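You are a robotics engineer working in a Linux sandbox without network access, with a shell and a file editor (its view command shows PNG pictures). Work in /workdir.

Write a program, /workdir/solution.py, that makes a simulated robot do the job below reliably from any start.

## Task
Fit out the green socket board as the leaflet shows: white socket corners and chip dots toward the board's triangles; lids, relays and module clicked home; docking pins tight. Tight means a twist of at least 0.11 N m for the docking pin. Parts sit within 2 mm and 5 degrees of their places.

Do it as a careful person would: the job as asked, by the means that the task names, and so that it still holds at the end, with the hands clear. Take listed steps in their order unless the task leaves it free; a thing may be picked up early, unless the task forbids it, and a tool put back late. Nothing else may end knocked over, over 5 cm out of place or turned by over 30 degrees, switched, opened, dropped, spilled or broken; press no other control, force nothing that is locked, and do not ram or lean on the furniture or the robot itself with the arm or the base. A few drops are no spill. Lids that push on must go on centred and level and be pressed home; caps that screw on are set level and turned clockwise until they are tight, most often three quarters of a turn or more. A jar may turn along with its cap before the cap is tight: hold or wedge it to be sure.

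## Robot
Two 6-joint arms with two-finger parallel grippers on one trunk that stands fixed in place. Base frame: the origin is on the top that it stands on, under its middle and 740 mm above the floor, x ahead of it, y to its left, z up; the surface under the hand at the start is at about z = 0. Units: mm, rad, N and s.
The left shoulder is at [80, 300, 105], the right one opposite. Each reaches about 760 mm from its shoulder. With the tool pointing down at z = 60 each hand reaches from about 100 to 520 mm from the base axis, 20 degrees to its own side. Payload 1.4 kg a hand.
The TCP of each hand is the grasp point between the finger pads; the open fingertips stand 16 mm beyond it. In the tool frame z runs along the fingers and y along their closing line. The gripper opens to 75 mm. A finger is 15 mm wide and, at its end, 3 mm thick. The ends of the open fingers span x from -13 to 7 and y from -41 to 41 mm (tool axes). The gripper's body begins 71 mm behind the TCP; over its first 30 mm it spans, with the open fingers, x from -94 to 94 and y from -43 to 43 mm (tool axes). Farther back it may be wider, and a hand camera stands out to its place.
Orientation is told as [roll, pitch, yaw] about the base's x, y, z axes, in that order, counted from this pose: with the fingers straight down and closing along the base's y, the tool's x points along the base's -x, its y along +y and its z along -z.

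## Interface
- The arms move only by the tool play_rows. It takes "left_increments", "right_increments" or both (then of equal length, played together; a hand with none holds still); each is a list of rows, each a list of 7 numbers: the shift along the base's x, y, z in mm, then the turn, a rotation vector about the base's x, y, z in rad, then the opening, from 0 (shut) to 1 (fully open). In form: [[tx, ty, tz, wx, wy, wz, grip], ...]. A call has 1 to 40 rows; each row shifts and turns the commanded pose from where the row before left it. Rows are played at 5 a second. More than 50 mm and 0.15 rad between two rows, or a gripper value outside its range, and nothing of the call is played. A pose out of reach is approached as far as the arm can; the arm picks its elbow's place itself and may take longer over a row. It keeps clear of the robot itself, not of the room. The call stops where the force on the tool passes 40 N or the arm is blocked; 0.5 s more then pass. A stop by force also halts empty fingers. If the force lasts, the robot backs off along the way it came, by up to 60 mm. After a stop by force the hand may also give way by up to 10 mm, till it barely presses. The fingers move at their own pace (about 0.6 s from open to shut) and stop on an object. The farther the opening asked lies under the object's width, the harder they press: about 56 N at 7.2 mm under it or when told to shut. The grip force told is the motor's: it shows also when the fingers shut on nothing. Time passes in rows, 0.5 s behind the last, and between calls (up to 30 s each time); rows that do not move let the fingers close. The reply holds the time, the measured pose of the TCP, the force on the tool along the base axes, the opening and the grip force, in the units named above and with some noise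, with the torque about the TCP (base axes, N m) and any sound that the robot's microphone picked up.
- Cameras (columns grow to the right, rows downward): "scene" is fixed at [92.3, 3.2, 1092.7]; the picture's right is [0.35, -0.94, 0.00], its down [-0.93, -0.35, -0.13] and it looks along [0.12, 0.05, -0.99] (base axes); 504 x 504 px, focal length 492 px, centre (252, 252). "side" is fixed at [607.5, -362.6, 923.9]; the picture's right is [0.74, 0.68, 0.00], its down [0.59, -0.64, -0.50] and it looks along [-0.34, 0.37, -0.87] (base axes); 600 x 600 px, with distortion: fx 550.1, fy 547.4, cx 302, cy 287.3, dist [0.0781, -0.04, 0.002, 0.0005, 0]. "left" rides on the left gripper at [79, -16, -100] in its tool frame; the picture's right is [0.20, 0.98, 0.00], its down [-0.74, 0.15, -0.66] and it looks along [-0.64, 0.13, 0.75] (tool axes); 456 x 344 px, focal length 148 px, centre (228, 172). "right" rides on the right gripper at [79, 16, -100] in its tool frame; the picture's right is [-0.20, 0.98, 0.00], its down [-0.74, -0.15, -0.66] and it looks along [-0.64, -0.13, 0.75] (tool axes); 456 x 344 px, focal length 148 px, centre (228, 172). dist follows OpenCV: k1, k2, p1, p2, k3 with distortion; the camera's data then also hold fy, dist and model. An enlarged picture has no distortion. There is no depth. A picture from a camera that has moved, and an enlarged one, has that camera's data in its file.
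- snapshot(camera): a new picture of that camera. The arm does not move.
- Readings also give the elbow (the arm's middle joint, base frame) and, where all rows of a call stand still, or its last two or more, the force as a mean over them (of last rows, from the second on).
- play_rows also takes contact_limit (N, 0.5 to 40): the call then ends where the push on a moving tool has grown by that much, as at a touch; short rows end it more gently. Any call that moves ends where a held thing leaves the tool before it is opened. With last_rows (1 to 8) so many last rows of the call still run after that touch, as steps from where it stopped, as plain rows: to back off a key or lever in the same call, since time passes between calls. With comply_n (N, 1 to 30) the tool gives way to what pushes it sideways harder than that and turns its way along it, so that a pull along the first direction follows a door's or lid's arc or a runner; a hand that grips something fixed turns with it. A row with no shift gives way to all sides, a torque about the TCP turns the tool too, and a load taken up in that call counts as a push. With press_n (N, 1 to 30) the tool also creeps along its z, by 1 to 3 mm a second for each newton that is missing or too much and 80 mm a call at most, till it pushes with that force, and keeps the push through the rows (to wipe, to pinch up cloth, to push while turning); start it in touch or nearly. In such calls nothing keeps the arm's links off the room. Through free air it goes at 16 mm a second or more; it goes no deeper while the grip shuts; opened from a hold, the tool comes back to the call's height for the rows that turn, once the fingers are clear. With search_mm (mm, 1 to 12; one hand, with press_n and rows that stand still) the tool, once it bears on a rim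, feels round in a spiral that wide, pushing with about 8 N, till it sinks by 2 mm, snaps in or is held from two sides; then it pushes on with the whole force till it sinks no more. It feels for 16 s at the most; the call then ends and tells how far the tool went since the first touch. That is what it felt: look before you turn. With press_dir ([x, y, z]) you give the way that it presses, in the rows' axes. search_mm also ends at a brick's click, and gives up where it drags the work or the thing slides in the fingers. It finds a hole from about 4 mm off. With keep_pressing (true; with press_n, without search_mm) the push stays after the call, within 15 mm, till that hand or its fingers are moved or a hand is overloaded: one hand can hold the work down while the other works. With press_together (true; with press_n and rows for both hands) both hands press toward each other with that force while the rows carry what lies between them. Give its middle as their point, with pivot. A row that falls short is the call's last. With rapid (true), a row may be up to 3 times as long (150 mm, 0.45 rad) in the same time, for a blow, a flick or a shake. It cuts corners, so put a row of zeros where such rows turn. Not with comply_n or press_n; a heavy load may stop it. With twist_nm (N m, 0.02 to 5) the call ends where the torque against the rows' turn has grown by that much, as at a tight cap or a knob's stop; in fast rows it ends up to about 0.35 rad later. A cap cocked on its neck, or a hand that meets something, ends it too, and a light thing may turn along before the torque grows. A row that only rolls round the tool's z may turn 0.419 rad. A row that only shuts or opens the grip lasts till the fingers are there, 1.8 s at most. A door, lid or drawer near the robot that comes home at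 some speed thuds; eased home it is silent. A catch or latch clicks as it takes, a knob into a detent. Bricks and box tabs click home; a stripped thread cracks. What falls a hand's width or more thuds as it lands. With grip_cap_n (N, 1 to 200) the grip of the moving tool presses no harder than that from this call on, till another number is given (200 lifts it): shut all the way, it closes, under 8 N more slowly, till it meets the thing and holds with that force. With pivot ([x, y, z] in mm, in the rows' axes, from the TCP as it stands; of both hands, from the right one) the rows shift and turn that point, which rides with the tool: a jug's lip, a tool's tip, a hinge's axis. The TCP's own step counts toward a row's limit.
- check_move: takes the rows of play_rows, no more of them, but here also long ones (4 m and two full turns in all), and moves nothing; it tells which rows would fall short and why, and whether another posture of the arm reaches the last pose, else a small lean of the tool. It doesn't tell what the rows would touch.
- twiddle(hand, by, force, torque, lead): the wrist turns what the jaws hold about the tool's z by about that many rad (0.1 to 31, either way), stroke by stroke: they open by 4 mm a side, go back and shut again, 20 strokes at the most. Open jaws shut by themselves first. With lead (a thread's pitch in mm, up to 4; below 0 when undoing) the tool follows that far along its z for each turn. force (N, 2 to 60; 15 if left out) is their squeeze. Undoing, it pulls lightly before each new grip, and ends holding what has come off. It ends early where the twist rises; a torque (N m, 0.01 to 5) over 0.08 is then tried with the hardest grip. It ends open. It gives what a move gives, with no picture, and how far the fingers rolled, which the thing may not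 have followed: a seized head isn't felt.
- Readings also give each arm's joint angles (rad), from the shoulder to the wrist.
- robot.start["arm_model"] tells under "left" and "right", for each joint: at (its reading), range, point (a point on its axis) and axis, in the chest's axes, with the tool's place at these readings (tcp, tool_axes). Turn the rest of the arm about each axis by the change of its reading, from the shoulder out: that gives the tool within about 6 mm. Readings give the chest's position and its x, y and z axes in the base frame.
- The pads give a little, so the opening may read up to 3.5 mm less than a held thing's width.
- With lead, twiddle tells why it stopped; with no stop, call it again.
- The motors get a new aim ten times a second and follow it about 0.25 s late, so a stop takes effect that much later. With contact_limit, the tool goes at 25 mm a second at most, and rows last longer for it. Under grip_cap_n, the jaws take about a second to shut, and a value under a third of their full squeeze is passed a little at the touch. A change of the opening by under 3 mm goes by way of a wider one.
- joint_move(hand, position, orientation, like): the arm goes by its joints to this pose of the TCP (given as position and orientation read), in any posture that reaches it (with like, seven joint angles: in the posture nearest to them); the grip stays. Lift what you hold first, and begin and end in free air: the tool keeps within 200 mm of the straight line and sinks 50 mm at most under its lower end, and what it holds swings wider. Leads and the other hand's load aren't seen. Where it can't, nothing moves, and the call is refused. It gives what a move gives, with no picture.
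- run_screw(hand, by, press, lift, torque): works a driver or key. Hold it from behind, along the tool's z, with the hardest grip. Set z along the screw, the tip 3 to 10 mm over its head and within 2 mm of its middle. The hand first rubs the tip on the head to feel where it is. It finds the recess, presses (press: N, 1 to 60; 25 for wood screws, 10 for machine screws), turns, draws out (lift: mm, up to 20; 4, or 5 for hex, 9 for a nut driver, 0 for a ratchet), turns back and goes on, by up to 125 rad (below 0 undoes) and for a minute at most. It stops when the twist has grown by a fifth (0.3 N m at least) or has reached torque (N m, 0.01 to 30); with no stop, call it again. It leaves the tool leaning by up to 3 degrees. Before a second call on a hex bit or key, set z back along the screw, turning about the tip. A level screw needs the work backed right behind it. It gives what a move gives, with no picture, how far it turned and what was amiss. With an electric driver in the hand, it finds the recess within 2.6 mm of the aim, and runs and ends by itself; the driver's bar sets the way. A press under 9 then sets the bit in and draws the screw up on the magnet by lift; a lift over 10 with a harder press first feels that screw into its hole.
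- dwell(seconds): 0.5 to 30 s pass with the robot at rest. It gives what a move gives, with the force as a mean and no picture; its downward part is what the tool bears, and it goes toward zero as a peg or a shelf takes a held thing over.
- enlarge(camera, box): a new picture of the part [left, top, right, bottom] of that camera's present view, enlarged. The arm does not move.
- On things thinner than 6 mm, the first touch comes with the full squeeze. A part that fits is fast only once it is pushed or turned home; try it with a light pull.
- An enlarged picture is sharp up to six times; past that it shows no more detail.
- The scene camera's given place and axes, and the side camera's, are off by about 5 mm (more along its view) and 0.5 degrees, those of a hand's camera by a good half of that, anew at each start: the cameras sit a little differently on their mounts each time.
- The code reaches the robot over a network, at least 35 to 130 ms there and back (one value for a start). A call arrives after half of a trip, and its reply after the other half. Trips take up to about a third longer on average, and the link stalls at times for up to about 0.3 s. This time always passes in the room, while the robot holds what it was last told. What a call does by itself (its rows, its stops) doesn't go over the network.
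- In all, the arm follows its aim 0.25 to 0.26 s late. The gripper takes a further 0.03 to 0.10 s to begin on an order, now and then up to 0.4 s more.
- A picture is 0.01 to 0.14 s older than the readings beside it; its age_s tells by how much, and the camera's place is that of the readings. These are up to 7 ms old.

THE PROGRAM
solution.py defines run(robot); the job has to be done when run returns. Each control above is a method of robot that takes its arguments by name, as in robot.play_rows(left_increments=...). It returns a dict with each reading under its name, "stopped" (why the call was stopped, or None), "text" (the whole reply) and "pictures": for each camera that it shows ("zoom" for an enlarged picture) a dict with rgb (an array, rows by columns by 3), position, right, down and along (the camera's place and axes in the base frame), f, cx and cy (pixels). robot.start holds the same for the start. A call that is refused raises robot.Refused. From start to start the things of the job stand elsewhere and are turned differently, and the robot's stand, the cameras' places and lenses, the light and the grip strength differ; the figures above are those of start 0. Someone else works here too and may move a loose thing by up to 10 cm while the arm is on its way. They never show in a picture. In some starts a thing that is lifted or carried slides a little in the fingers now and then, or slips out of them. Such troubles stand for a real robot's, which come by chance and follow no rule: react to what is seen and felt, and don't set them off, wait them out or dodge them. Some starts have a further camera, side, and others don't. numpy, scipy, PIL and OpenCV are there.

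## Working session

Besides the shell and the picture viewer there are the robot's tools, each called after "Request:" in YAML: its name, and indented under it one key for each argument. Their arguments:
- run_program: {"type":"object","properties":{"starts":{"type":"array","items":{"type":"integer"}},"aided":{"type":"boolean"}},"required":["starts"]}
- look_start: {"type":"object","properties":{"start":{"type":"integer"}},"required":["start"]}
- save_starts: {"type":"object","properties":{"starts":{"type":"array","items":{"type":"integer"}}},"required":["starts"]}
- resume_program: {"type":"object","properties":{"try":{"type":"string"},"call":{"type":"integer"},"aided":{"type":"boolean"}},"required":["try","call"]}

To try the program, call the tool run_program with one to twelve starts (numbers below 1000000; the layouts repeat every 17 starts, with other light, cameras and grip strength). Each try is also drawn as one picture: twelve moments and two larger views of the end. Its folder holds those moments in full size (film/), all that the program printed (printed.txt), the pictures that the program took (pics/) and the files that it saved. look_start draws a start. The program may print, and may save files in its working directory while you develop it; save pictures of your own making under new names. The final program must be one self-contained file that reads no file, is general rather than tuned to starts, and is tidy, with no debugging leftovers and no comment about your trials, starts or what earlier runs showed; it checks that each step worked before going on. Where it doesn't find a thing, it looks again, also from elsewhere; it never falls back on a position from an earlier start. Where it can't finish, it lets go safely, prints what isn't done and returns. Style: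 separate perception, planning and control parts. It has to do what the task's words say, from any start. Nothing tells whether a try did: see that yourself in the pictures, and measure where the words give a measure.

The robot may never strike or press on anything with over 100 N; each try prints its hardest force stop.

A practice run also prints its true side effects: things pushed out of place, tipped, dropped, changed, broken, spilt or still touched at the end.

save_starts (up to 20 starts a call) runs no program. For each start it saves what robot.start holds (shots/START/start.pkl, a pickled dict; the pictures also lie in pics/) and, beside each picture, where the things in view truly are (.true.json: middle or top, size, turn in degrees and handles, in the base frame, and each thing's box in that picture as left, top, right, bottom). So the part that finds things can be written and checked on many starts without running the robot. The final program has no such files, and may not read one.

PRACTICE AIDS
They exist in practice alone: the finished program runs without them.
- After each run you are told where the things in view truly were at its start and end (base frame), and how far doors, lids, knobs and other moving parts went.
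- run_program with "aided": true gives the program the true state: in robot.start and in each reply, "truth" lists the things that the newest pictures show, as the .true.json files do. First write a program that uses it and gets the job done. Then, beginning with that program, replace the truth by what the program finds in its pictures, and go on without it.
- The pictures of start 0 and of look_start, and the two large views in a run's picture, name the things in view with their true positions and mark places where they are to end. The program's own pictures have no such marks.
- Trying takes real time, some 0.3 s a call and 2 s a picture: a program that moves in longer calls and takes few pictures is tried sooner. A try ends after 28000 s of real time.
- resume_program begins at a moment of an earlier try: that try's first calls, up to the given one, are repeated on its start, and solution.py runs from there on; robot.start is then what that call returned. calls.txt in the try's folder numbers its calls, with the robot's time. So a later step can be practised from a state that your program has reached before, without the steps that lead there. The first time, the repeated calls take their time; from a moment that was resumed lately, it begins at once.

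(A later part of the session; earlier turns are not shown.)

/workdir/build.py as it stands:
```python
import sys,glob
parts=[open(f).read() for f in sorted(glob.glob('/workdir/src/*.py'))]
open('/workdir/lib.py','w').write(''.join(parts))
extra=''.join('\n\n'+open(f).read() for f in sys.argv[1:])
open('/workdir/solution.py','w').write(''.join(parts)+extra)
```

```bash
cd /workdir && ls && wc -l src/*.py && cat exp/dbg.py && cat cfg.py
```

```text
build.py
cfg.py
ed.py
exp
lib.py
pics
py
runs
sh.py
shots
solution.py
src
start0
tools.py
    10 src/00_head.py
   144 src/10_geometry.py
    76 src/20_camera.py
   152 src/25_shapes.py
   136 src/30_fit.py
   207 src/35_models.py
   119 src/38_bench.py
    52 src/40_arm_model.py
   142 src/45_table.py
   142 src/47_parts.py
    55 src/50_closeups.py
    75 src/60_clearance.py
    97 src/62_routes.py
    97 src/64_grasps.py
   225 src/66_planner.py
   152 src/70_arm.py
   126 src/72_hands.py
   164 src/74_survey.py
   222 src/76_skills.py
    80 src/78_screwing.py
   114 src/80_job.py
  2587 total
# ---- dev trace (appended by build.py) ----
import time,os,sys,pickle,traceback,functools
from PIL import Image
_T=open('trace.txt','w',buffering=1); NC=[0]; T0=time.time(); DEPTH=[0]; JOB=[None]
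def tr(*a): _T.write(f'{NC[0]:4d} '+' '*DEPTH[0]+' '.join(map(str,a))+'\n')
def f1(x,n=1): return '['+' '.join(f'{v:.{n}f}' for v in np.ravel(x))+']'
def dd(a,b): s,r=difference(a,b); return f1(s,1)+f1(r/DEG,1)
_print=print
def print(*a): tr('PRINT',*a); _print(NC[0],*a)
_call=Link.call; LOOK=[None,[]]
def flush():
    if LOOK[0] is not None and LOOK[1]:
        view,cam,n=LOOK[0]; im=cv2.resize(view.rgb,None,fx=1.5,fy=1.5,interpolation=cv2.INTER_CUBIC)
        for k,(tag,shape,place,scr) in enumerate(LOOK[1]):
            o=Outline(view,cam,shape,place,scr)
            for u in np.round((o.pixels+.5)*1.5-.5).astype(int): im[max(0,u[1]):u[1]+2,max(0,u[0]):u[0]+1]=[(255,0,255),(255,255,0),(0,255,255)][k%3]
        Image.fromarray(im).save(f'o{n:04d}_{LOOK[1][0][0]}.jpg',quality=82)
    LOOK[0]=None; LOOK[1]=[]
def call(self,control,**a):
    NC[0]+=1; r=_call(self,control,**a)
    if control=='play_rows':
        x={k:v for k,v in r.items() if not k.startswith(('left_','right_','chest')) and 'joints allow' not in k and k not in('t','stopped','text','pictures','truth')}
        if r['stopped'] or x: tr('  !!',r['stopped'] or '',x or '')
    return r
Link.call=call
_look=Arm.look
def look(self,*a):
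    flush(); v,c=_look(self,*a); LOOK[0]=(v,c,NC[0]); return v,c
Arm.look=look
def _fit(name,shape,scr,guess):
    f=globals()[name]
    @functools.wraps(f)
    def g(*a,**k):
        r=f(*a,**k)
        if r is not None and LOOK[0] is not None and sys._getframe(1).f_code.co_name not in('fit_resting','fit_held','fit_board','find_slab','recognise'):
            LOOK[1].append((name[-5:].strip('_'),shape(a),r.pose,scr(a))); tr(f'  {name} {r.support:.2f} len {r.length:.0f}',dd(guess(a),r.pose) if guess else nearest_axis(r.pose[2,:3]))
        return r
    globals()[name]=g
_fit('fit_resting',lambda a:a[0].shape,lambda a:a[4],lambda a:a[1])
_fit('recognise',lambda a:a[0].shape,lambda a:a[4],None)
_fit('fit_held',lambda a:a[0].shape,lambda a:a[5],lambda a:a[2]@a[1])
_fit('fit_seated',lambda a:a[0].shape,lambda a:a[4],lambda a:a[1])
_fit('fit_board',lambda a:BOARD_SHAPE,lambda a:a[3],lambda a:a[0])
_fit('search_shape',lambda a:a[0],lambda a:a[6] if len(a)>6 else [],lambda a:a[1])
def show(x):
    if isinstance(x,Access): return f'Acc({x.side} w{x.grasp.width} gap{(x.opening-x.grasp.width)/2:.0f} lean{math.degrees(math.acos(min(1,-x.tool[2,2]))):.0f} at{f1(x.place[:3,3],0)} c{x.cost:.1f}{" mounts"*x.mounts})'
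    if isinstance(x,Handover): return f'Handover(w{x.grasp.width} c{x.cost:.1f})'
    if isinstance(x,Part): return f'{x.kind.name}{f1(x.middle,0)}{"" if x.up==UP else x.up}'
    if isinstance(x,(Seat,Kind)): return x.name
    if isinstance(x,Arm): return x.side
    if isinstance(x,(list,tuple)): return '('+', '.join(map(show,x))+')'
    if isinstance(x,np.ndarray): return f1(x[:3,3] if x.shape==(4,4) else x) if x.size<=16 else f'{len(x)} pts'
    if isinstance(x,float): return f'{x:.2f}'
    return str(x) if isinstance(x,(bool,int,str,type(None),np.bool_)) else ''
def watch(cls,*names,after=None,quiet=False):
    for name in names:
        def make(f,name):
            def g(self,*a,**k):
                t=time.process_time()
                if not quiet: tr(name,*map(show,a)); DEPTH[0]+=1
                try: r=f(self,*a,**k)
                except Setback as e: tr('SETBACK',e); raise
                finally: DEPTH[0]-=not quiet
                t=time.process_time()-t
                if quiet or after or (r is not None and show(r)) or t>8: tr('=',name,show(r),after(self,a,r) if after else '',f'cpu {t:.0f}s' if t>3 else '')
                return r
            return g
        setattr(cls,name,make(getattr(cls,name),name))
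def force(arm): return f'F{f1(arm.reading("contact_force"),0)} w{arm.width}'
watch(Job,'choose','work'); watch(Handling,'pick','set_down','hand_over'); watch(Mounting,'mount','_insert'); watch(Survey,'_look_at')
watch(Mounting,'_measure',quiet=True,after=lambda s,a,r:'OFF '+dd(r,a[0].held_pose)+' '+force(a[0]))
watch(Arm,'take',quiet=True,after=lambda s,a,r:force(s))
watch(Screwing,'_stroke',quiet=True,after=lambda s,a,r:f'tq {a[0].reading("wrist_torque")[2]} '+force(a[0])); watch(Screwing,'_sight',quiet=True)
def drawmap(t,bench,name):
    im=(np.exp(t.logarithms)).clip(0,255).astype(np.uint8).copy(); im[~t.seen]=im[~t.seen]//3+np.array([50,0,50],np.uint8)
    for bodies,c in ((bench.bodies(strangers=False),(255,255,0)),(bench.strangers,(255,0,255))):
        for solid,f,g in bodies:
            P=transform(f,solid.corners); P=P[P[:,2]<P[:,2].min()+1] if c[1]==0 else P
            cv2.polylines(im,[cv2.convexHull(np.round(t.cells(P)[:,::-1]).astype(np.int32))],True,c,1)
    Image.fromarray(im[::-1,::-1]).save(name,quality=85)
_discover=discover
def discover(finders,bench):
    n=len(bench.parts); r=_discover(finders,bench)
    if len(bench.parts)>n: tr('found',*map(show,bench.parts[n:]),'| missing',[k.name for k in KINDS if bench.missing(k)>0],'spare',len(r))
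    elif any(bench.missing(k)>0 for k in KINDS): tr('missing',[k.name for k in KINDS if bench.missing(k)>0])
    for k,F in enumerate(finders): drawmap(F.table,bench,f'm{NC[0]:04d}_{k}.jpg')
    return r
_still=PartFinder.still_there
def still(self,p):
    r=_still(self,p)
    if not r: tr('GONE',show(p))
    return r
PartFinder.still_there=still
watch(Bench,'move_board',quiet=True,after=lambda s,a,r:f1(s.board[:2,3]))
def save(job):
    b,h,S=job.bench,job.hands,job.survey; first=S.first
    small=type('M',(),{})
    D=dict(nc=NC[0],start=START[0],board=b.board,tray=b.tray,fixtures=b.fixtures,strangers=b.strangers,hidden=S.hidden,blind=S.blind_spots,camera=S.camera,
      parts=[(KINDS.index(p.kind),p.pose,p.doubt,p.mounted) for p in b.parts],seats=[[b.parts.index(s.part) if s.part else None for s in st] for st in job.steps],
      arms={s:(a.model.errors,a.opening) for s,a in h.arms.items()})
    for k in ('fixtures','strangers','hidden'): D[k]=[(so.corners.reshape(2,-1,3),f,g) for so,f,g in D[k]]
    if not os.path.exists('first.pkl'): pickle.dump((first.logarithms.astype(np.float16),first.seen),open('first.pkl','wb'))
    if len(glob.glob('state*.pkl')): D['start']=None
    pickle.dump(D,open(f'state{NC[0]}.pkl','wb')); tr('STATE',NC[0],'t',h.link.readings['t'],'real %.0f cpu %.0f'%(time.time()-T0,time.process_time()))
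import glob; START=[None]
_refresh=Survey.refresh
def refresh(self):
    if not any(a.part for a in self.hands.arms.values()) and sys._getframe(1).f_code.co_name=='work': save(JOB[0])
    _refresh(self)
Survey.refresh=refresh
def load(robot,path):
    D=pickle.load(open(path,'rb')); d=os.path.dirname(path); now=robot.start
    START[0]=next(x for x in (pickle.load(open(p,'rb'))['start'] for p in glob.glob(d+'/state*.pkl')) if x)
    class R: start=START[0]
    job=Job(R); job.hands.link.robot=robot; job.hands.link.readings=now if 'left_position' in now else robot.dwell(seconds=.5); b,S=job.bench,job.survey; NC[0]=D['nc']
    for k in ('fixtures','strangers','hidden'): D[k]=[(Solid('',*c),f,g) for c,f,g in D[k]]
    b.board,b.tray,b.fixtures,b.strangers,S.hidden,S.blind_spots,S.camera=[D[k] for k in('board','tray','fixtures','strangers','hidden','blind','camera')]
    b.parts=[Part(KINDS[k],*x) for k,*x in D['parts']]; S.first=type('M',(),{})(); S.first.logarithms,S.first.seen=pickle.load(open(d+'/first.pkl','rb'))
    for st,ix in zip(job.steps,D['seats']):
        for s,i in zip(st,ix): s.part=None if i is None else b.parts[i]
    for s,a in job.hands.arms.items(): a.model.set_errors(D['arms'][s][0]); a.opening=D['arms'][s][1]
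    job.prepare=lambda:None
    return job
CFG={}
if os.path.exists('/workdir/cfg.py'): exec(open('/workdir/cfg.py').read())
def run(robot):
    if robot.start.get('t',0)>1 or 'arm_model' not in robot.start: job=load(robot,CFG['state'])
    else: START[0]=robot.start; job=Job(robot)
    JOB[0]=job
    if 'skip' in CFG: job.steps=[[] if k in CFG['skip'] else st for k,st in enumerate(job.steps)]
    if 'hook' in CFG: CFG['hook'](job)
    try: job.run()
    except BaseException: tr(traceback.format_exc()); raise
    finally: flush(); _print('calls',NC[0],'t',job.hands.link.readings['t'],'real %.0f cpu %.0f'%(time.time()-T0,time.process_time()))
CFG={}
```

```bash
cd /workdir && cat src/00_head.py src/76_skills.py
```

```text
import itertools
import math
from dataclasses import dataclass, field, replace
from functools import cached_property, lru_cache

import cv2
import numpy as np
from scipy import ndimage
from scipy.optimize import least_squares
from scipy.spatial.transform import Rotation


# ======================================================================
# Control: handling parts
# ======================================================================

class Handling:
    """Takes parts up, sets them down and passes them from hand to hand."""

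    SEEN = 0.42     # the least support of a fit that is believed

    def __init__(self, hands):
        self.hands, self.bench = hands, hands.bench

    def _sight_resting(self, arm, part, place):
        """The pose of a part that should rest at `place`, as a close-up shows it; None if it is not there."""
        kind, bench = part.kind, self.bench
        view, camera = arm.look(part.middle, kind.radius + 22)
        screens = [arm.fingers()] + [(solid, frame, -0.5) for solid, frame, _ in bench.fixtures + bench.carriers()]
        rest = replace(bench, parts=[other for other in bench.parts if other is not part])
        fit = fit_resting(kind, place, view, camera, screens + rest.screens(), 10)
        if kind.sides or fit.support < 0.55:
            other = recognise(kind, part.middle, view, camera, screens, rest)
            if other is not None and other.evidence > fit.evidence + 0.06 * fit.length:
                fit = other
        return keyed(kind, fit.pose, view, camera) if fit.support > self.SEEN else None

    def _sight_held(self, arm, reach):
        kind = arm.part.kind
        view, camera = arm.look(transform(arm.held_pose, kind.middle), kind.radius + 10)
        fit = fit_held(kind, arm.hold, arm.pose, view, camera, [arm.fingers()], reach)
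        if fit.support > 0.35:
            arm.hold = inverse(arm.pose) @ fit.pose
        return fit.support > 0.35

    def check_hold(self, arm):
        if not self._sight_held(arm, 5) and not self._sight_held(arm, 12):
            raise Setback(f"the {arm.part.kind.name} does not sit between the fingers as it should")

    def pick(self, part, access):
        """Take a part up; returns the arm, or None if the part turns out to lie otherwise than the plan has it."""
        arm, place = self.hands.arms[access.side], access.place
        self.hands.park(self.hands.other(arm))
        arm.opening = access.opening
        self.hands.travel(arm, access.clear)
        for _ in range(2):
            arm.stand()
            seen = self._sight_resting(arm, part, place)
            if seen is None:
                self.bench.parts.remove(part)
                self.bench.phantoms.append(part)
                raise Setback(f"the {part.kind.name} is not where it was")
            seen = nearest_alike(part.kind, seen, place)
            if (gap(seen, access.place) > np.array([8, 9 * DEG])).any():
                part.pose, part.doubt = seen, 2.0
                return None
            fix, miss, place = seen @ inverse(access.place), gap(arm.pose, seen @ inverse(access.place) @ access.clear)[0], seen
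            if miss < 0.5 * (access.opening - access.grasp.width) - 1:
                break
            arm.line(fix @ access.clear)
        arm.line(fix @ access.lifted, 8)
        arm.settle(fix @ access.lifted)
        arm.line(fix @ access.tool, 4)
        arm.settle(fix @ access.tool, tries=2)
        if gap(arm.pose, fix @ access.tool)[0] > 3 or not arm.take(part, place, access.grasp.width):
            arm.let_go(access.opening)
            arm.line(fix @ access.clear, 6)
            raise Setback(f"the {arm.side} hand did not get hold of the {part.kind.name}")
        self.bench.parts.remove(part)
        arm.line(fix @ access.lifted, 4)
        arm.line(fix @ access.clear)
        self.check_hold(arm)
        return arm

    def set_down(self, arm, access):
        self.hands.travel(arm, access.clear)
        self.check_hold(arm)
        tool = access.place @ inverse(arm.hold)
        arm.line(shifted(tool, EZ * 5))
        arm.settle(shifted(tool, EZ * 5))
        arm.line(shifted(tool, -EZ), 2, may_stop=True)
        part = arm.let_go(access.opening)
        part.pose, part.doubt = access.place, 2.0
        self.bench.parts.append(part)
        self.leave(arm, access)

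    @staticmethod
    def leave(arm, access):
        """Draw the open hand back from a part, the way that it came."""
        start = arm.pose
        arm.line(shifted(start, access.lifted[:3, 3] - access.tool[:3, 3]), 5)
        arm.line(shifted(start, access.clear[:3, 3] - access.tool[:3, 3]))

    def hand_over(self, giver, handover):
        """Pass the held part to the other hand; returns that arm."""
        taker, part, grasp = self.hands.other(giver), giver.part, handover.grasp
        self.hands.park(taker)
        self.hands.travel(giver, handover.place @ inverse(giver.hold))
        self.check_hold(giver)
        giver.settle(handover.place @ inverse(giver.hold))
        place, taker.opening = giver.held_pose, grasp.width + 2 * HANDOVER_GAP
        self.hands.travel(taker, backed(place @ grasp.tool, BACK_OFF))
        taker.stand()
        for distance in (24, 16, 0):
            view, camera = taker.look(transform(place, part.kind.middle), part.kind.radius + 15)
            fit = search_shape(part.kind.shape, place, spread(2.5, 1 * DEG), view, camera, 8, [taker.fingers(), giver.fingers()])
            if fit.support < 0.35:
                break
            place = fit.pose
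            taker.line(backed(place @ grasp.tool, distance), 4)
            taker.settle(backed(place @ grasp.tool, distance))
        if fit.support < 0.35 or not taker.take(part, place, grasp.width):
            self.draw_back(taker, grasp.width)
            raise Setback(f"the {taker.side} hand could not take over the {part.kind.name}")
        self.draw_back(giver, giver.grip_width)
        self.check_hold(taker)
        self.hands.park(giver)
        return taker

    @staticmethod
    def draw_back(arm, width):
        arm.let_go(width + 2 * HANDOVER_GAP)
        arm.line(backed(arm.pose, BACK_OFF), 6)


class Mounting:
    """Puts a held part into its seat, guided by close-ups that show both the part and the board."""

    AIMS = [(0, 0), (0, 0), (0.9, 0), (-0.9, 0), (0, 0.9), (0, -0.9)]   # along and across the line of sight

    def __init__(self, hands):
        self.hands, self.bench = hands, hands.bench

    def sight_board(self, arm, view, camera, screens, reach):
        """What carries the board, as recorded, to where this hand's picture shows it."""
        fit = fit_board(self.bench.board, view, camera, [arm.fingers(), *screens, *self.bench.screens()], reach)
        if fit.support < 0.4 and reach < 10:
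            return self.sight_board(arm, view, camera, screens, 10)
        if fit.support < 0.4:
            raise Setback("the board is not where it was")
        return fit.pose @ inverse(self.bench.board)

    def _mounted_screens(self, fix, without=()):
        return [(BOARD_SHAPE, fix @ self.bench.board, -0.5)] + [(shape, fix @ place, -0.5) for shape, place, _ in self.bench.screens(without)]

    def _measure(self, arm, place, reach=0):
        """Update the hold, and tell where the seat truly is."""
        kind = arm.part.kind
        view, camera = arm.look((transform(arm.held_pose, kind.middle) + place[:3, 3]) / 2, kind.radius + 22)
        screens = [arm.fingers(), *self._mounted_screens(np.eye(4))]
        fit = fit_held(kind, arm.hold, arm.pose, view, camera, screens, reach)
        if fit.support < 0.45:
            fit = max(fit, fit_held(kind, arm.hold, arm.pose, view, camera, screens, 8), key=lambda fit: fit.support)
        if fit.support < 0.3:
            raise Setback(f"the {kind.name} does not sit between the fingers as it should")
        arm.hold = inverse(arm.pose) @ fit.pose
        return self.sight_board(arm, view, camera, [(kind.screen, fit.pose, 0.7)], reach) @ place

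    def _align(self, arm, place, aim):
        """Bring the part down to just over its seat's mouth; returns the pose that it is to go into."""
        sight = unit((place[:3, 3] - (arm.pose @ arm.model.mount)[:3, 3]) * [1, 1, 0])
        offset = aim[0] * sight + aim[1] * np.cross(EZ, sight)
        for number, height in enumerate((4.0, 2.8, 2.2, 2.0, 2.0, 2.0, 2.0)):
            goal = shifted(self._measure(arm, place, 0 if number else 5), offset)
            shift, spin = difference(arm.held_pose, shifted(goal, EZ * arm.part.kind.plug))
            if number and np.hypot(*shift[:2]) < 0.2 + 0.06 * number and np.linalg.norm(spin) < 0.8 * DEG and -3.5 < shift[2] < 0:
                break
            arm.line(shifted(goal, EZ * (arm.part.kind.plug + height)) @ inverse(arm.hold), 3)
        return goal

    def _height(self, arm, place):
        goal = self._measure(arm, place)
        return arm.held_pose[2, 3] - goal[2, 3]

    def _insert(self, arm, seat, place, goal):
        """Lower the part into its seat and press it home; tells whether it went in, and lifts it off again if not."""
        kind, link = seat.kind, self.hands.link
        clicks, depth = link.clicks, kind.plug - 0.5 - (PIN_ENTRY - 1.5 if kind is PIN else 0)
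        arm.line(shifted(goal, EZ * (kind.plug - 0.5)) @ inverse(arm.hold), 1.5, may_stop=True)
        moved = arm.nudge(-EZ * (depth + 0.7), 1.5, may_stop=True)
        height, pressed = self._height(arm, place), 0.7
        inside = height < kind.plug - (0.8 if kind is PIN else 1.6 if kind is CHIP else 2.5)
        while moved and inside and pressed < 13 and (link.clicks == clicks if seat.clicks else kind is not PIN and pressed < 3):
            moved = arm.nudge(-EZ * 3, 1.5, may_stop=True) and arm.stand(may_stop=True)
            pressed += 3
        if link.clicks > clicks if seat.clicks else inside:
            if moved and pressed > 1:
                arm.nudge(EZ * (pressed - 0.7), may_stop=True)
            return True
        arm.nudge(EZ * (depth + pressed + 3 if moved else 4), may_stop=True)
        arm.line(shifted(goal, EZ * (kind.plug + HOVER)) @ inverse(arm.hold), 3)
        return False

    def _sight_seated(self, arm, kind, place):
        """The fit of a part on its seat, and the seat's pose, in a close-up."""
        view, camera = arm.look(transform(place, kind.middle), kind.radius + 22)
        fix = self.sight_board(arm, view, camera, [(kind.screen, shifted(place, EZ * 2), 2.5)], 4)
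        return fit_seated(kind, fix @ place, view, camera, [arm.fingers(), *self._mounted_screens(fix)]), fix @ place

    def mount(self, arm, seat, access):
        kind = seat.kind
        place = shifted(access.place, -EZ * kind.drop)
        self.hands.travel(arm, access.clear)
        arm.line(access.lifted, 8)
        arm.stand()
        if not any(self._insert(arm, seat, place, self._align(arm, place, aim)) for aim in self.AIMS):
            arm.line(access.clear)
            raise Setback(f"the {seat.name} does not go in")
        if kind is PIN:
            return Screwing(self, arm, seat, place).run()
        part = arm.let_go(access.opening)
        try:
            Handling.leave(arm, access)
            if not seat.clicks:
                arm.stand()
                fit, goal = self._sight_seated(arm, kind, place)
                if fit.support < 0.35 or (gap(fit.pose, goal) > np.array([2.2, 4 * DEG])).any():
                    part.pose = place @ inverse(goal) @ fit.pose
                    raise Setback(f"the {seat.name} does not sit in its place")
            self.bench.fill(seat, part, place)
        finally:
            self.bench.parts.append(part)
```

```bash
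cd /workdir && cat src/70_arm.py src/72_hands.py src/80_job.py
```

```text
# ======================================================================
# Control: one arm
# ======================================================================

FULL_OPENING = 75.0
TRAVEL_STEP = 42.0, 0.135


class Setback(Exception):
    """A step did not work out; the job looks again and goes on."""


class Link:
    """The robot's controls, with the newest readings kept at hand."""

    def __init__(self, robot):
        self.robot, self.readings = robot, robot.start
        self.clicks = 0     # how many have been heard

    def call(self, control, **arguments):
        try:
            reply = getattr(self.robot, control)(**arguments)
        except self.robot.Refused as refusal:
            raise Setback(f"{control} was refused: {refusal}") from refusal
        if "left_position" in reply:
            self.readings = reply
        self.clicks += any(sound in str(reply.get("heard")) for sound in ("snap", "click"))
        return reply

    def enlarge(self, camera, box):
        return self.call("enlarge", camera=camera, box=[float(edge) for edge in box])["pictures"]["zoom"]


class Arm:
    """Moves and senses one hand. All poses here are true ones: the arm's model turns them into readings."""

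    def __init__(self, link, side):
        self.link, self.side = link, side
        self.model = ArmModel(link.robot.start, side)
        self.opening = FULL_OPENING     # as last ordered
        self.part = None                # what it holds,
        self.hold = None                # that part's pose in the tool's frame,
        self.grip_width = None          # and its width between the fingers

    def reading(self, name):
        return self.link.readings[f"{self.side}_{name}"]

    @property
    def joints(self):
        joints = self.model.nominal.solve(tool_reading(self.link.readings, self.side))
        return np.array(self.reading("joint angles"))[Kinematics.MOVING] if joints is None else joints

    @property
    def pose(self):
        return self.model.actual.chain(self.joints)[0]

    @property
    def width(self):
        return self.reading("width")

    @property
    def grasp(self):
        return Grasp(inverse(self.hold), self.grip_width)

    @property
    def held_pose(self):
        return self.pose @ self.hold

    @property
    def still_row(self):
        return [0.0] * 6 + [self.opening / FULL_OPENING]

    def rows(self, steps):
        tools = [self.model.nominal.chain(joints)[0] for joints in [self.joints, *steps]]
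        return [[*map(float, np.concatenate(difference(a, b))), self.opening / FULL_OPENING] for a, b in zip(tools, tools[1:])]

    def play(self, rows, may_stop=False, **options):
        """Play rows; tells whether they ran to their end."""
        for first in range(0, len(rows), 40):
            stopped = self.link.call("play_rows", **{f"{self.side}_increments": rows[first:first + 40]}, **options)["stopped"]
            if self.part is not None and self.width < self.grip_width - 4.5:
                lost, self.part = self.part, None
                raise Setback(f"the {lost.kind.name} slipped out of the {self.side} hand")
            if stopped and not may_stop:
                raise Setback(f"the {self.side} arm was stopped: {stopped}")
            if stopped:
                return False
        return True

    def follow(self, route):
        self.play(self.rows(joint_steps(self.model.nominal, route, *TRAVEL_STEP)))

    def visit(self, tools, **options):
        """Move through poses, one to a row."""
        steps = [self.model.actual.solve(tool) for tool in tools]
        if any(joints is None for joints in steps):
            raise Setback(f"the {self.side} arm cannot reach")
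        return self.play(self.rows(steps), **options)

    def line(self, goal, step=12.0, **options):
        """Move straight to a pose, by `step` mm a row."""
        start = self.pose
        distance, angle = gap(start, goal)
        count = max(1, math.ceil(distance / step), math.ceil(angle / 0.06))
        return self.visit([between(start, goal, (k + 1) / count) for k in range(count)], **options)

    def nudge(self, offset, step=3.0, **options):
        """Shift the commanded pose, whether or not the hand is free to follow."""
        return self.line(shifted(self.pose, offset), step, **options)

    def settle(self, goal, within=0.8, tries=3):
        """Correct for the give of the joints until the hand stands at a pose."""
        for _ in range(tries):
            distance, angle = gap(self.pose, goal)
            if distance < within and angle < within * DEG:
                break
            self.line(goal)

    def stand(self, rows=1, **options):
        return self.play([self.still_row] * rows, **options)

    def set_opening(self, opening, **options):
        self.opening = float(np.clip(opening, 0, FULL_OPENING))
        return self.stand(**options)

    def take(self, part, place, width):
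        """Shut the fingers on a part at this pose; tells whether they hold it."""
        self.set_opening(0)
        if not -3.6 < self.width - width < 2.5:
            return False
        self.part, self.hold, self.grip_width = part, squared(part.kind, inverse(self.pose) @ place), width
        return True

    def let_go(self, opening):
        part, self.part = self.part, None
        self.set_opening(opening, may_stop=True)
        return part

    def look(self, middle, radius):
        """An enlarged picture from the hand's camera of a ball, with the camera's pose."""
        camera, wide = self.pose @ self.model.mount, self.model.wide
        local = transform(inverse(camera), middle)
        size = np.array([wide.width, wide.height])
        half = size / 2 * np.clip(2 * radius * wide.focal[0] / max(local[2], 1) / wide.height, 1 / 6, 1)
        centre = np.clip(wide.project(local) + 0.5, half, size - half)
        return View(self.link.enlarge(self.side, [*(centre - half), *(centre + half)])), camera

    def fingers(self, grow=1.0):
        """The fingers, as a screen for fits."""
        return finger_shape(round(self.width * 2) / 2), self.pose, grow


# ======================================================================
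# Control: both arms over the bench
# ======================================================================

class Hands:
    """Moves either arm through free air, clear of the things on the bench and of the other arm."""

    OUTWARD, INWARD = 28 * DEG, -38 * DEG

    def __init__(self, link, bench):
        self.link, self.bench = link, bench
        self.arms = {side: Arm(link, side) for side in OTHER}
        self.models = {side: arm.model for side, arm in self.arms.items()}

    def other(self, arm):
        return self.arms[OTHER[arm.side]]

    def mover(self, arm, bodies=None):
        other = self.other(arm)
        bodies = self.bench.bodies() if bodies is None else bodies
        if other.part is not None:
            bodies = bodies + [(solid, other.held_pose, 1.0) for solid in other.part.kind.hull]
        load = None if arm.part is None else transform(arm.hold, arm.part.kind.points)
        opening = max(arm.opening, arm.width)
        return Mover(arm.model, Clutter(bodies + arm_bodies(other.model, other.joints, other.width)), opening, load)

    def rows_together(self, steps):
        """Rows that take the hands through these joint angles and end together."""
        rows = {side: self.arms[side].rows(joints) for side, joints in steps.items()}
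        count = max(map(len, rows.values()))
        return {f"{side}_increments": [self.arms[side].still_row] * (count - len(rows[side])) + rows[side] for side in rows}

    def _passes(self, routes):
        """Whether the robot's own guard against meeting itself lets the hands take these routes."""
        steps = {side: joint_steps(self.models[side].nominal, route, 110.0, 0.45) for side, route in routes.items()}
        try:
            reply = self.link.call("check_move", **self.rows_together(steps))
        except Setback:
            return True
        return not any(f"{side} hand would fall short" in reply for side in routes)

    def allows(self, tools):
        """Whether the robot lets the hands come down through these poses. It is asked only where they are near its body."""
        routes, near = {}, len(tools) > 1
        for side, poses in tools.items():
            arm, offset = self.arms[side], poses[0][:2, 3] - self.models[side].base
            heading = math.atan2(offset[1], offset[0]) * (1 if side == "left" else -1)
            via = self.rest_pose(arm, np.clip(heading, -45 * DEG, 45 * DEG), 240)
            routes[side] = [arm.joints] + [arm.model.actual.solve(tool) for tool in (via, *poses)]
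            near |= any(min(math.dist(tool[:2, 3], arm.model.base), math.hypot(*tool[:2, 3])) < 210 for tool in poses)
        return not near or self._passes(routes)

    def travel(self, arm, goal, bodies=None):
        route = self.mover(arm, bodies).route(arm.joints, goal, lambda route: self._passes({arm.side: route}))
        if route is None:
            raise Setback(f"the {arm.side} arm finds no free way")
        arm.follow(route)

    @staticmethod
    def rest_pose(arm, heading, radius=205, height=140):
        """The hand pointing down, at a heading that counts outward from straight ahead."""
        heading *= 1 if arm.side == "left" else -1
        position = arm.model.base + radius * np.array([math.cos(heading), math.sin(heading)])
        return pose([*position, height], rotation(EZ * heading) @ TOOL_DOWN)

    def park(self, arm, heading=OUTWARD):
        goal = self.rest_pose(arm, heading)
        distance, angle = gap(arm.pose, goal)
        if distance > 30 or angle > 0.2:
            self.travel(arm, goal)

    def swing(self, heading):
        """Swing both hands, high over the table, to one heading."""
        steps = {side: joint_steps(arm.model.nominal, [arm.joints, arm.model.actual.solve(self.rest_pose(arm, heading))], *TRAVEL_STEP)
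                 for side, arm in self.arms.items()}
        reply = self.link.call("play_rows", **self.rows_together(steps))
        if reply["stopped"]:
            raise Setback(f"the arms were stopped on their way: {reply['stopped']}")


class Calibration:
    """Finds how an arm truly stands, from its camera's views of its own fingers and of the board."""

    VIEWS = [(0, 22, 0, 290), (-75, 0, 0, 230), (-40, 30, -25, 260), (0, -10, 0, 230), (40, 30, 25, 260), (75, 0, 0, 230)]

    def __init__(self, hands, arm):
        self.hands, self.arm, self.model, self.board = hands, arm, arm.model, hands.bench.board
        self.middle = transform(self.board, EZ * PCB_TOP)
        self.bodies = [(box(900, 400, 0, 500, 0, 370), self.board, 0.0), (box(2000, 2000, 0, 55), np.eye(4), 0.0),
                       (octagon(110, 0, 1200), np.eye(4), 0.0)]

    def sight_fingers(self):
        arm = self.arm
        view, camera = arm.look(transform(arm.pose, [-10, 0, -5]), 52)
        fit = search_shape(arm.fingers()[0], arm.pose, spread(3, 0.3 * DEG), view, camera, 8)
        if fit.support > 0.3:
            self.model.finger_sight = transform(inverse(camera) @ fit.pose, PAD)
            self.model.calibrate()

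    def viewpoint(self, roll, tilt, bank, distance):
        heading = math.atan2(*(self.middle[:2] - self.model.base)[::-1])
        axes = Rotation.from_euler("ZYX", [heading, -tilt * DEG, bank * DEG]).as_matrix() @ rotation(EZ * roll * DEG) @ TOOL_DOWN
        sight = unit(self.model.mount[:3, 2] + EZ * 1.1) * distance + self.model.mount[:3, 3]
        return self.hands.mover(self.arm, self.bodies).leaned(pose(self.middle - axes @ sight, axes), self.middle, room=12)

    def sight_board(self):
        rough = not self.model.board_sights
        view, camera = self.arm.look(self.middle, 135 if rough else 100)
        yaws = np.array([-7, -3.5, 0, 3.5, 7] if rough else [-3, 0, 3]) * DEG
        fit = search_shape(BOARD_SHAPE, self.board, spread(20, 5 * DEG), view, camera, 60 if rough else 25,
                           [self.arm.fingers()], yaws, 3 if rough else 2)
        if fit.support > 0.4:
            self.model.board_sights.append((self.arm.joints, inverse(camera) @ fit.pose, self.board))
            self.model.calibrate()

    def run(self):
        self.sight_fingers()
        for view in self.VIEWS:
            goal = self.viewpoint(*view)
            if goal is not None:
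                self.hands.travel(self.arm, goal, self.bodies)
                self.arm.stand()
                self.sight_board()
        self.hands.travel(self.arm, self.hands.rest_pose(self.arm, Hands.OUTWARD), self.bodies)


# ======================================================================
# The job
# ======================================================================

class Job:
    """Works through the leaflet. After any setback it frees the hands, looks again and plans anew."""

    TRIES = 12      # for each step of the leaflet

    def __init__(self, robot):
        self.bench = Bench()
        self.hands = Hands(Link(robot), self.bench)
        self.survey, self.handling, self.mounting = Survey(self.hands), Handling(self.hands), Mounting(self.hands)
        self.steps = leaflet_steps()
        self.shunned = set()    # hands and grasps that have failed in this step

    def planner(self, part, seat, slack=0.0, strangers=True):
        return Planner(self.bench, self.hands.models, self.hands.allows, part, seat, slack, strangers)

    def choose(self, seats):
        """A loose part, one of these seats for it, and the pick that starts it on its way there."""
        parts = self.bench.loose(seats[0].kind)
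        costs = {(part, seat): getattr(self.planner(part, seat).straight(self.shunned), "cost", 20.0) for part in parts for seat in seats}

        def total(pair):
            return costs[pair] * 1.01 + sum(cost for other, cost in costs.items() if not set(other) & set(pair))

        for slack, strangers in ((0.0, True), (1.5, True), (1.5, False)):
            for part, seat in sorted(costs, key=total):
                access = self.planner(part, seat, slack, strangers).pick(self.shunned)
                if access is not None:
                    return part, seat, access
        self.shunned.clear()
        raise Setback(f"no hand can get a {seats[0].kind.name} to its seat")

    def advance(self, seats):
        """Bring a part to one of these seats, or to a spot from which it can get there."""
        for _ in range(3):
            part, seat, access = self.choose(seats)
            self.shunned.add((access.side, access.grasp))
            arm = self.handling.pick(part, access)
            if arm is not None:
                break
            self.shunned.remove((access.side, access.grasp))
        while arm is not None and arm.part is not None:
            step = next(filter(None, (self.planner(part, seat, *ease).onward(arm.side, arm.grasp) for ease in ((0.8, True), (2.0, False)))), None)
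            if step is None:
                raise Setback(f"the {part.kind.name} cannot get to its seat as it is held")
            if isinstance(step, Handover):
                arm = self.handling.hand_over(arm, step)
            elif step.mounts:
                self.mounting.mount(arm, seat, step)
            else:
                self.handling.set_down(arm, step)
        self.shunned.discard((access.side, access.grasp))

    def free_hands(self):
        """Set down what the hands hold, and lift them clear of the table."""
        for arm in self.hands.arms.values():
            if arm.part is None:
                arm.set_opening(max(arm.opening, arm.width + 4.5), may_stop=True)
            if arm.pose[2, 3] < 75:
                arm.nudge(EZ * min(75 - arm.pose[2, 3], 45), 8, may_stop=True)
        for arm in self.hands.arms.values():
            if arm.part is not None:
                self.hands.park(self.hands.other(arm))
                access = self.planner(arm.part, Seat("", arm.part.kind, np.eye(4)), 1.0).anywhere(arm.side, arm.grasp)
                if access is None:
                    raise Setback(f"there is no place to set the {arm.part.kind.name} down")
                self.handling.set_down(arm, access)

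    def work(self, step):
        self.shunned.clear()
        for _ in range(self.TRIES):
            seats = [seat for seat in step if seat.part is None and (seat.under is None or seat.under.part is not None)]
            if not seats:
                return
            try:
                self.free_hands()
                self.survey.refresh()
                self.survey.find(seats[0].kind)
                if not self.bench.loose(seats[0].kind):
                    return print(f"No {seats[0].kind.name} is to be found.")
                self.advance(seats)
            except Setback as setback:
                print(f"Setback: {setback}.")

    def prepare(self):
        self.survey.find_board()
        for arm in self.hands.arms.values():
            Calibration(self.hands, arm).run()
        self.survey.first_look()

    def finish(self):
        self.free_hands()
        for arm in self.hands.arms.values():
            self.hands.park(arm)

    def run(self):
        try:
            self.prepare()
            for step in self.steps:
                self.work(step)
            self.finish()
        except Setback as setback:
            print(f"Gave up: {setback}.")
        undone = [seat.name for step in self.steps for seat in step if seat.part is None]
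        print("Not done: " + ", ".join(undone) + "." if undone else "The board is fitted out.")


def run(robot):
    Job(robot).run()
```

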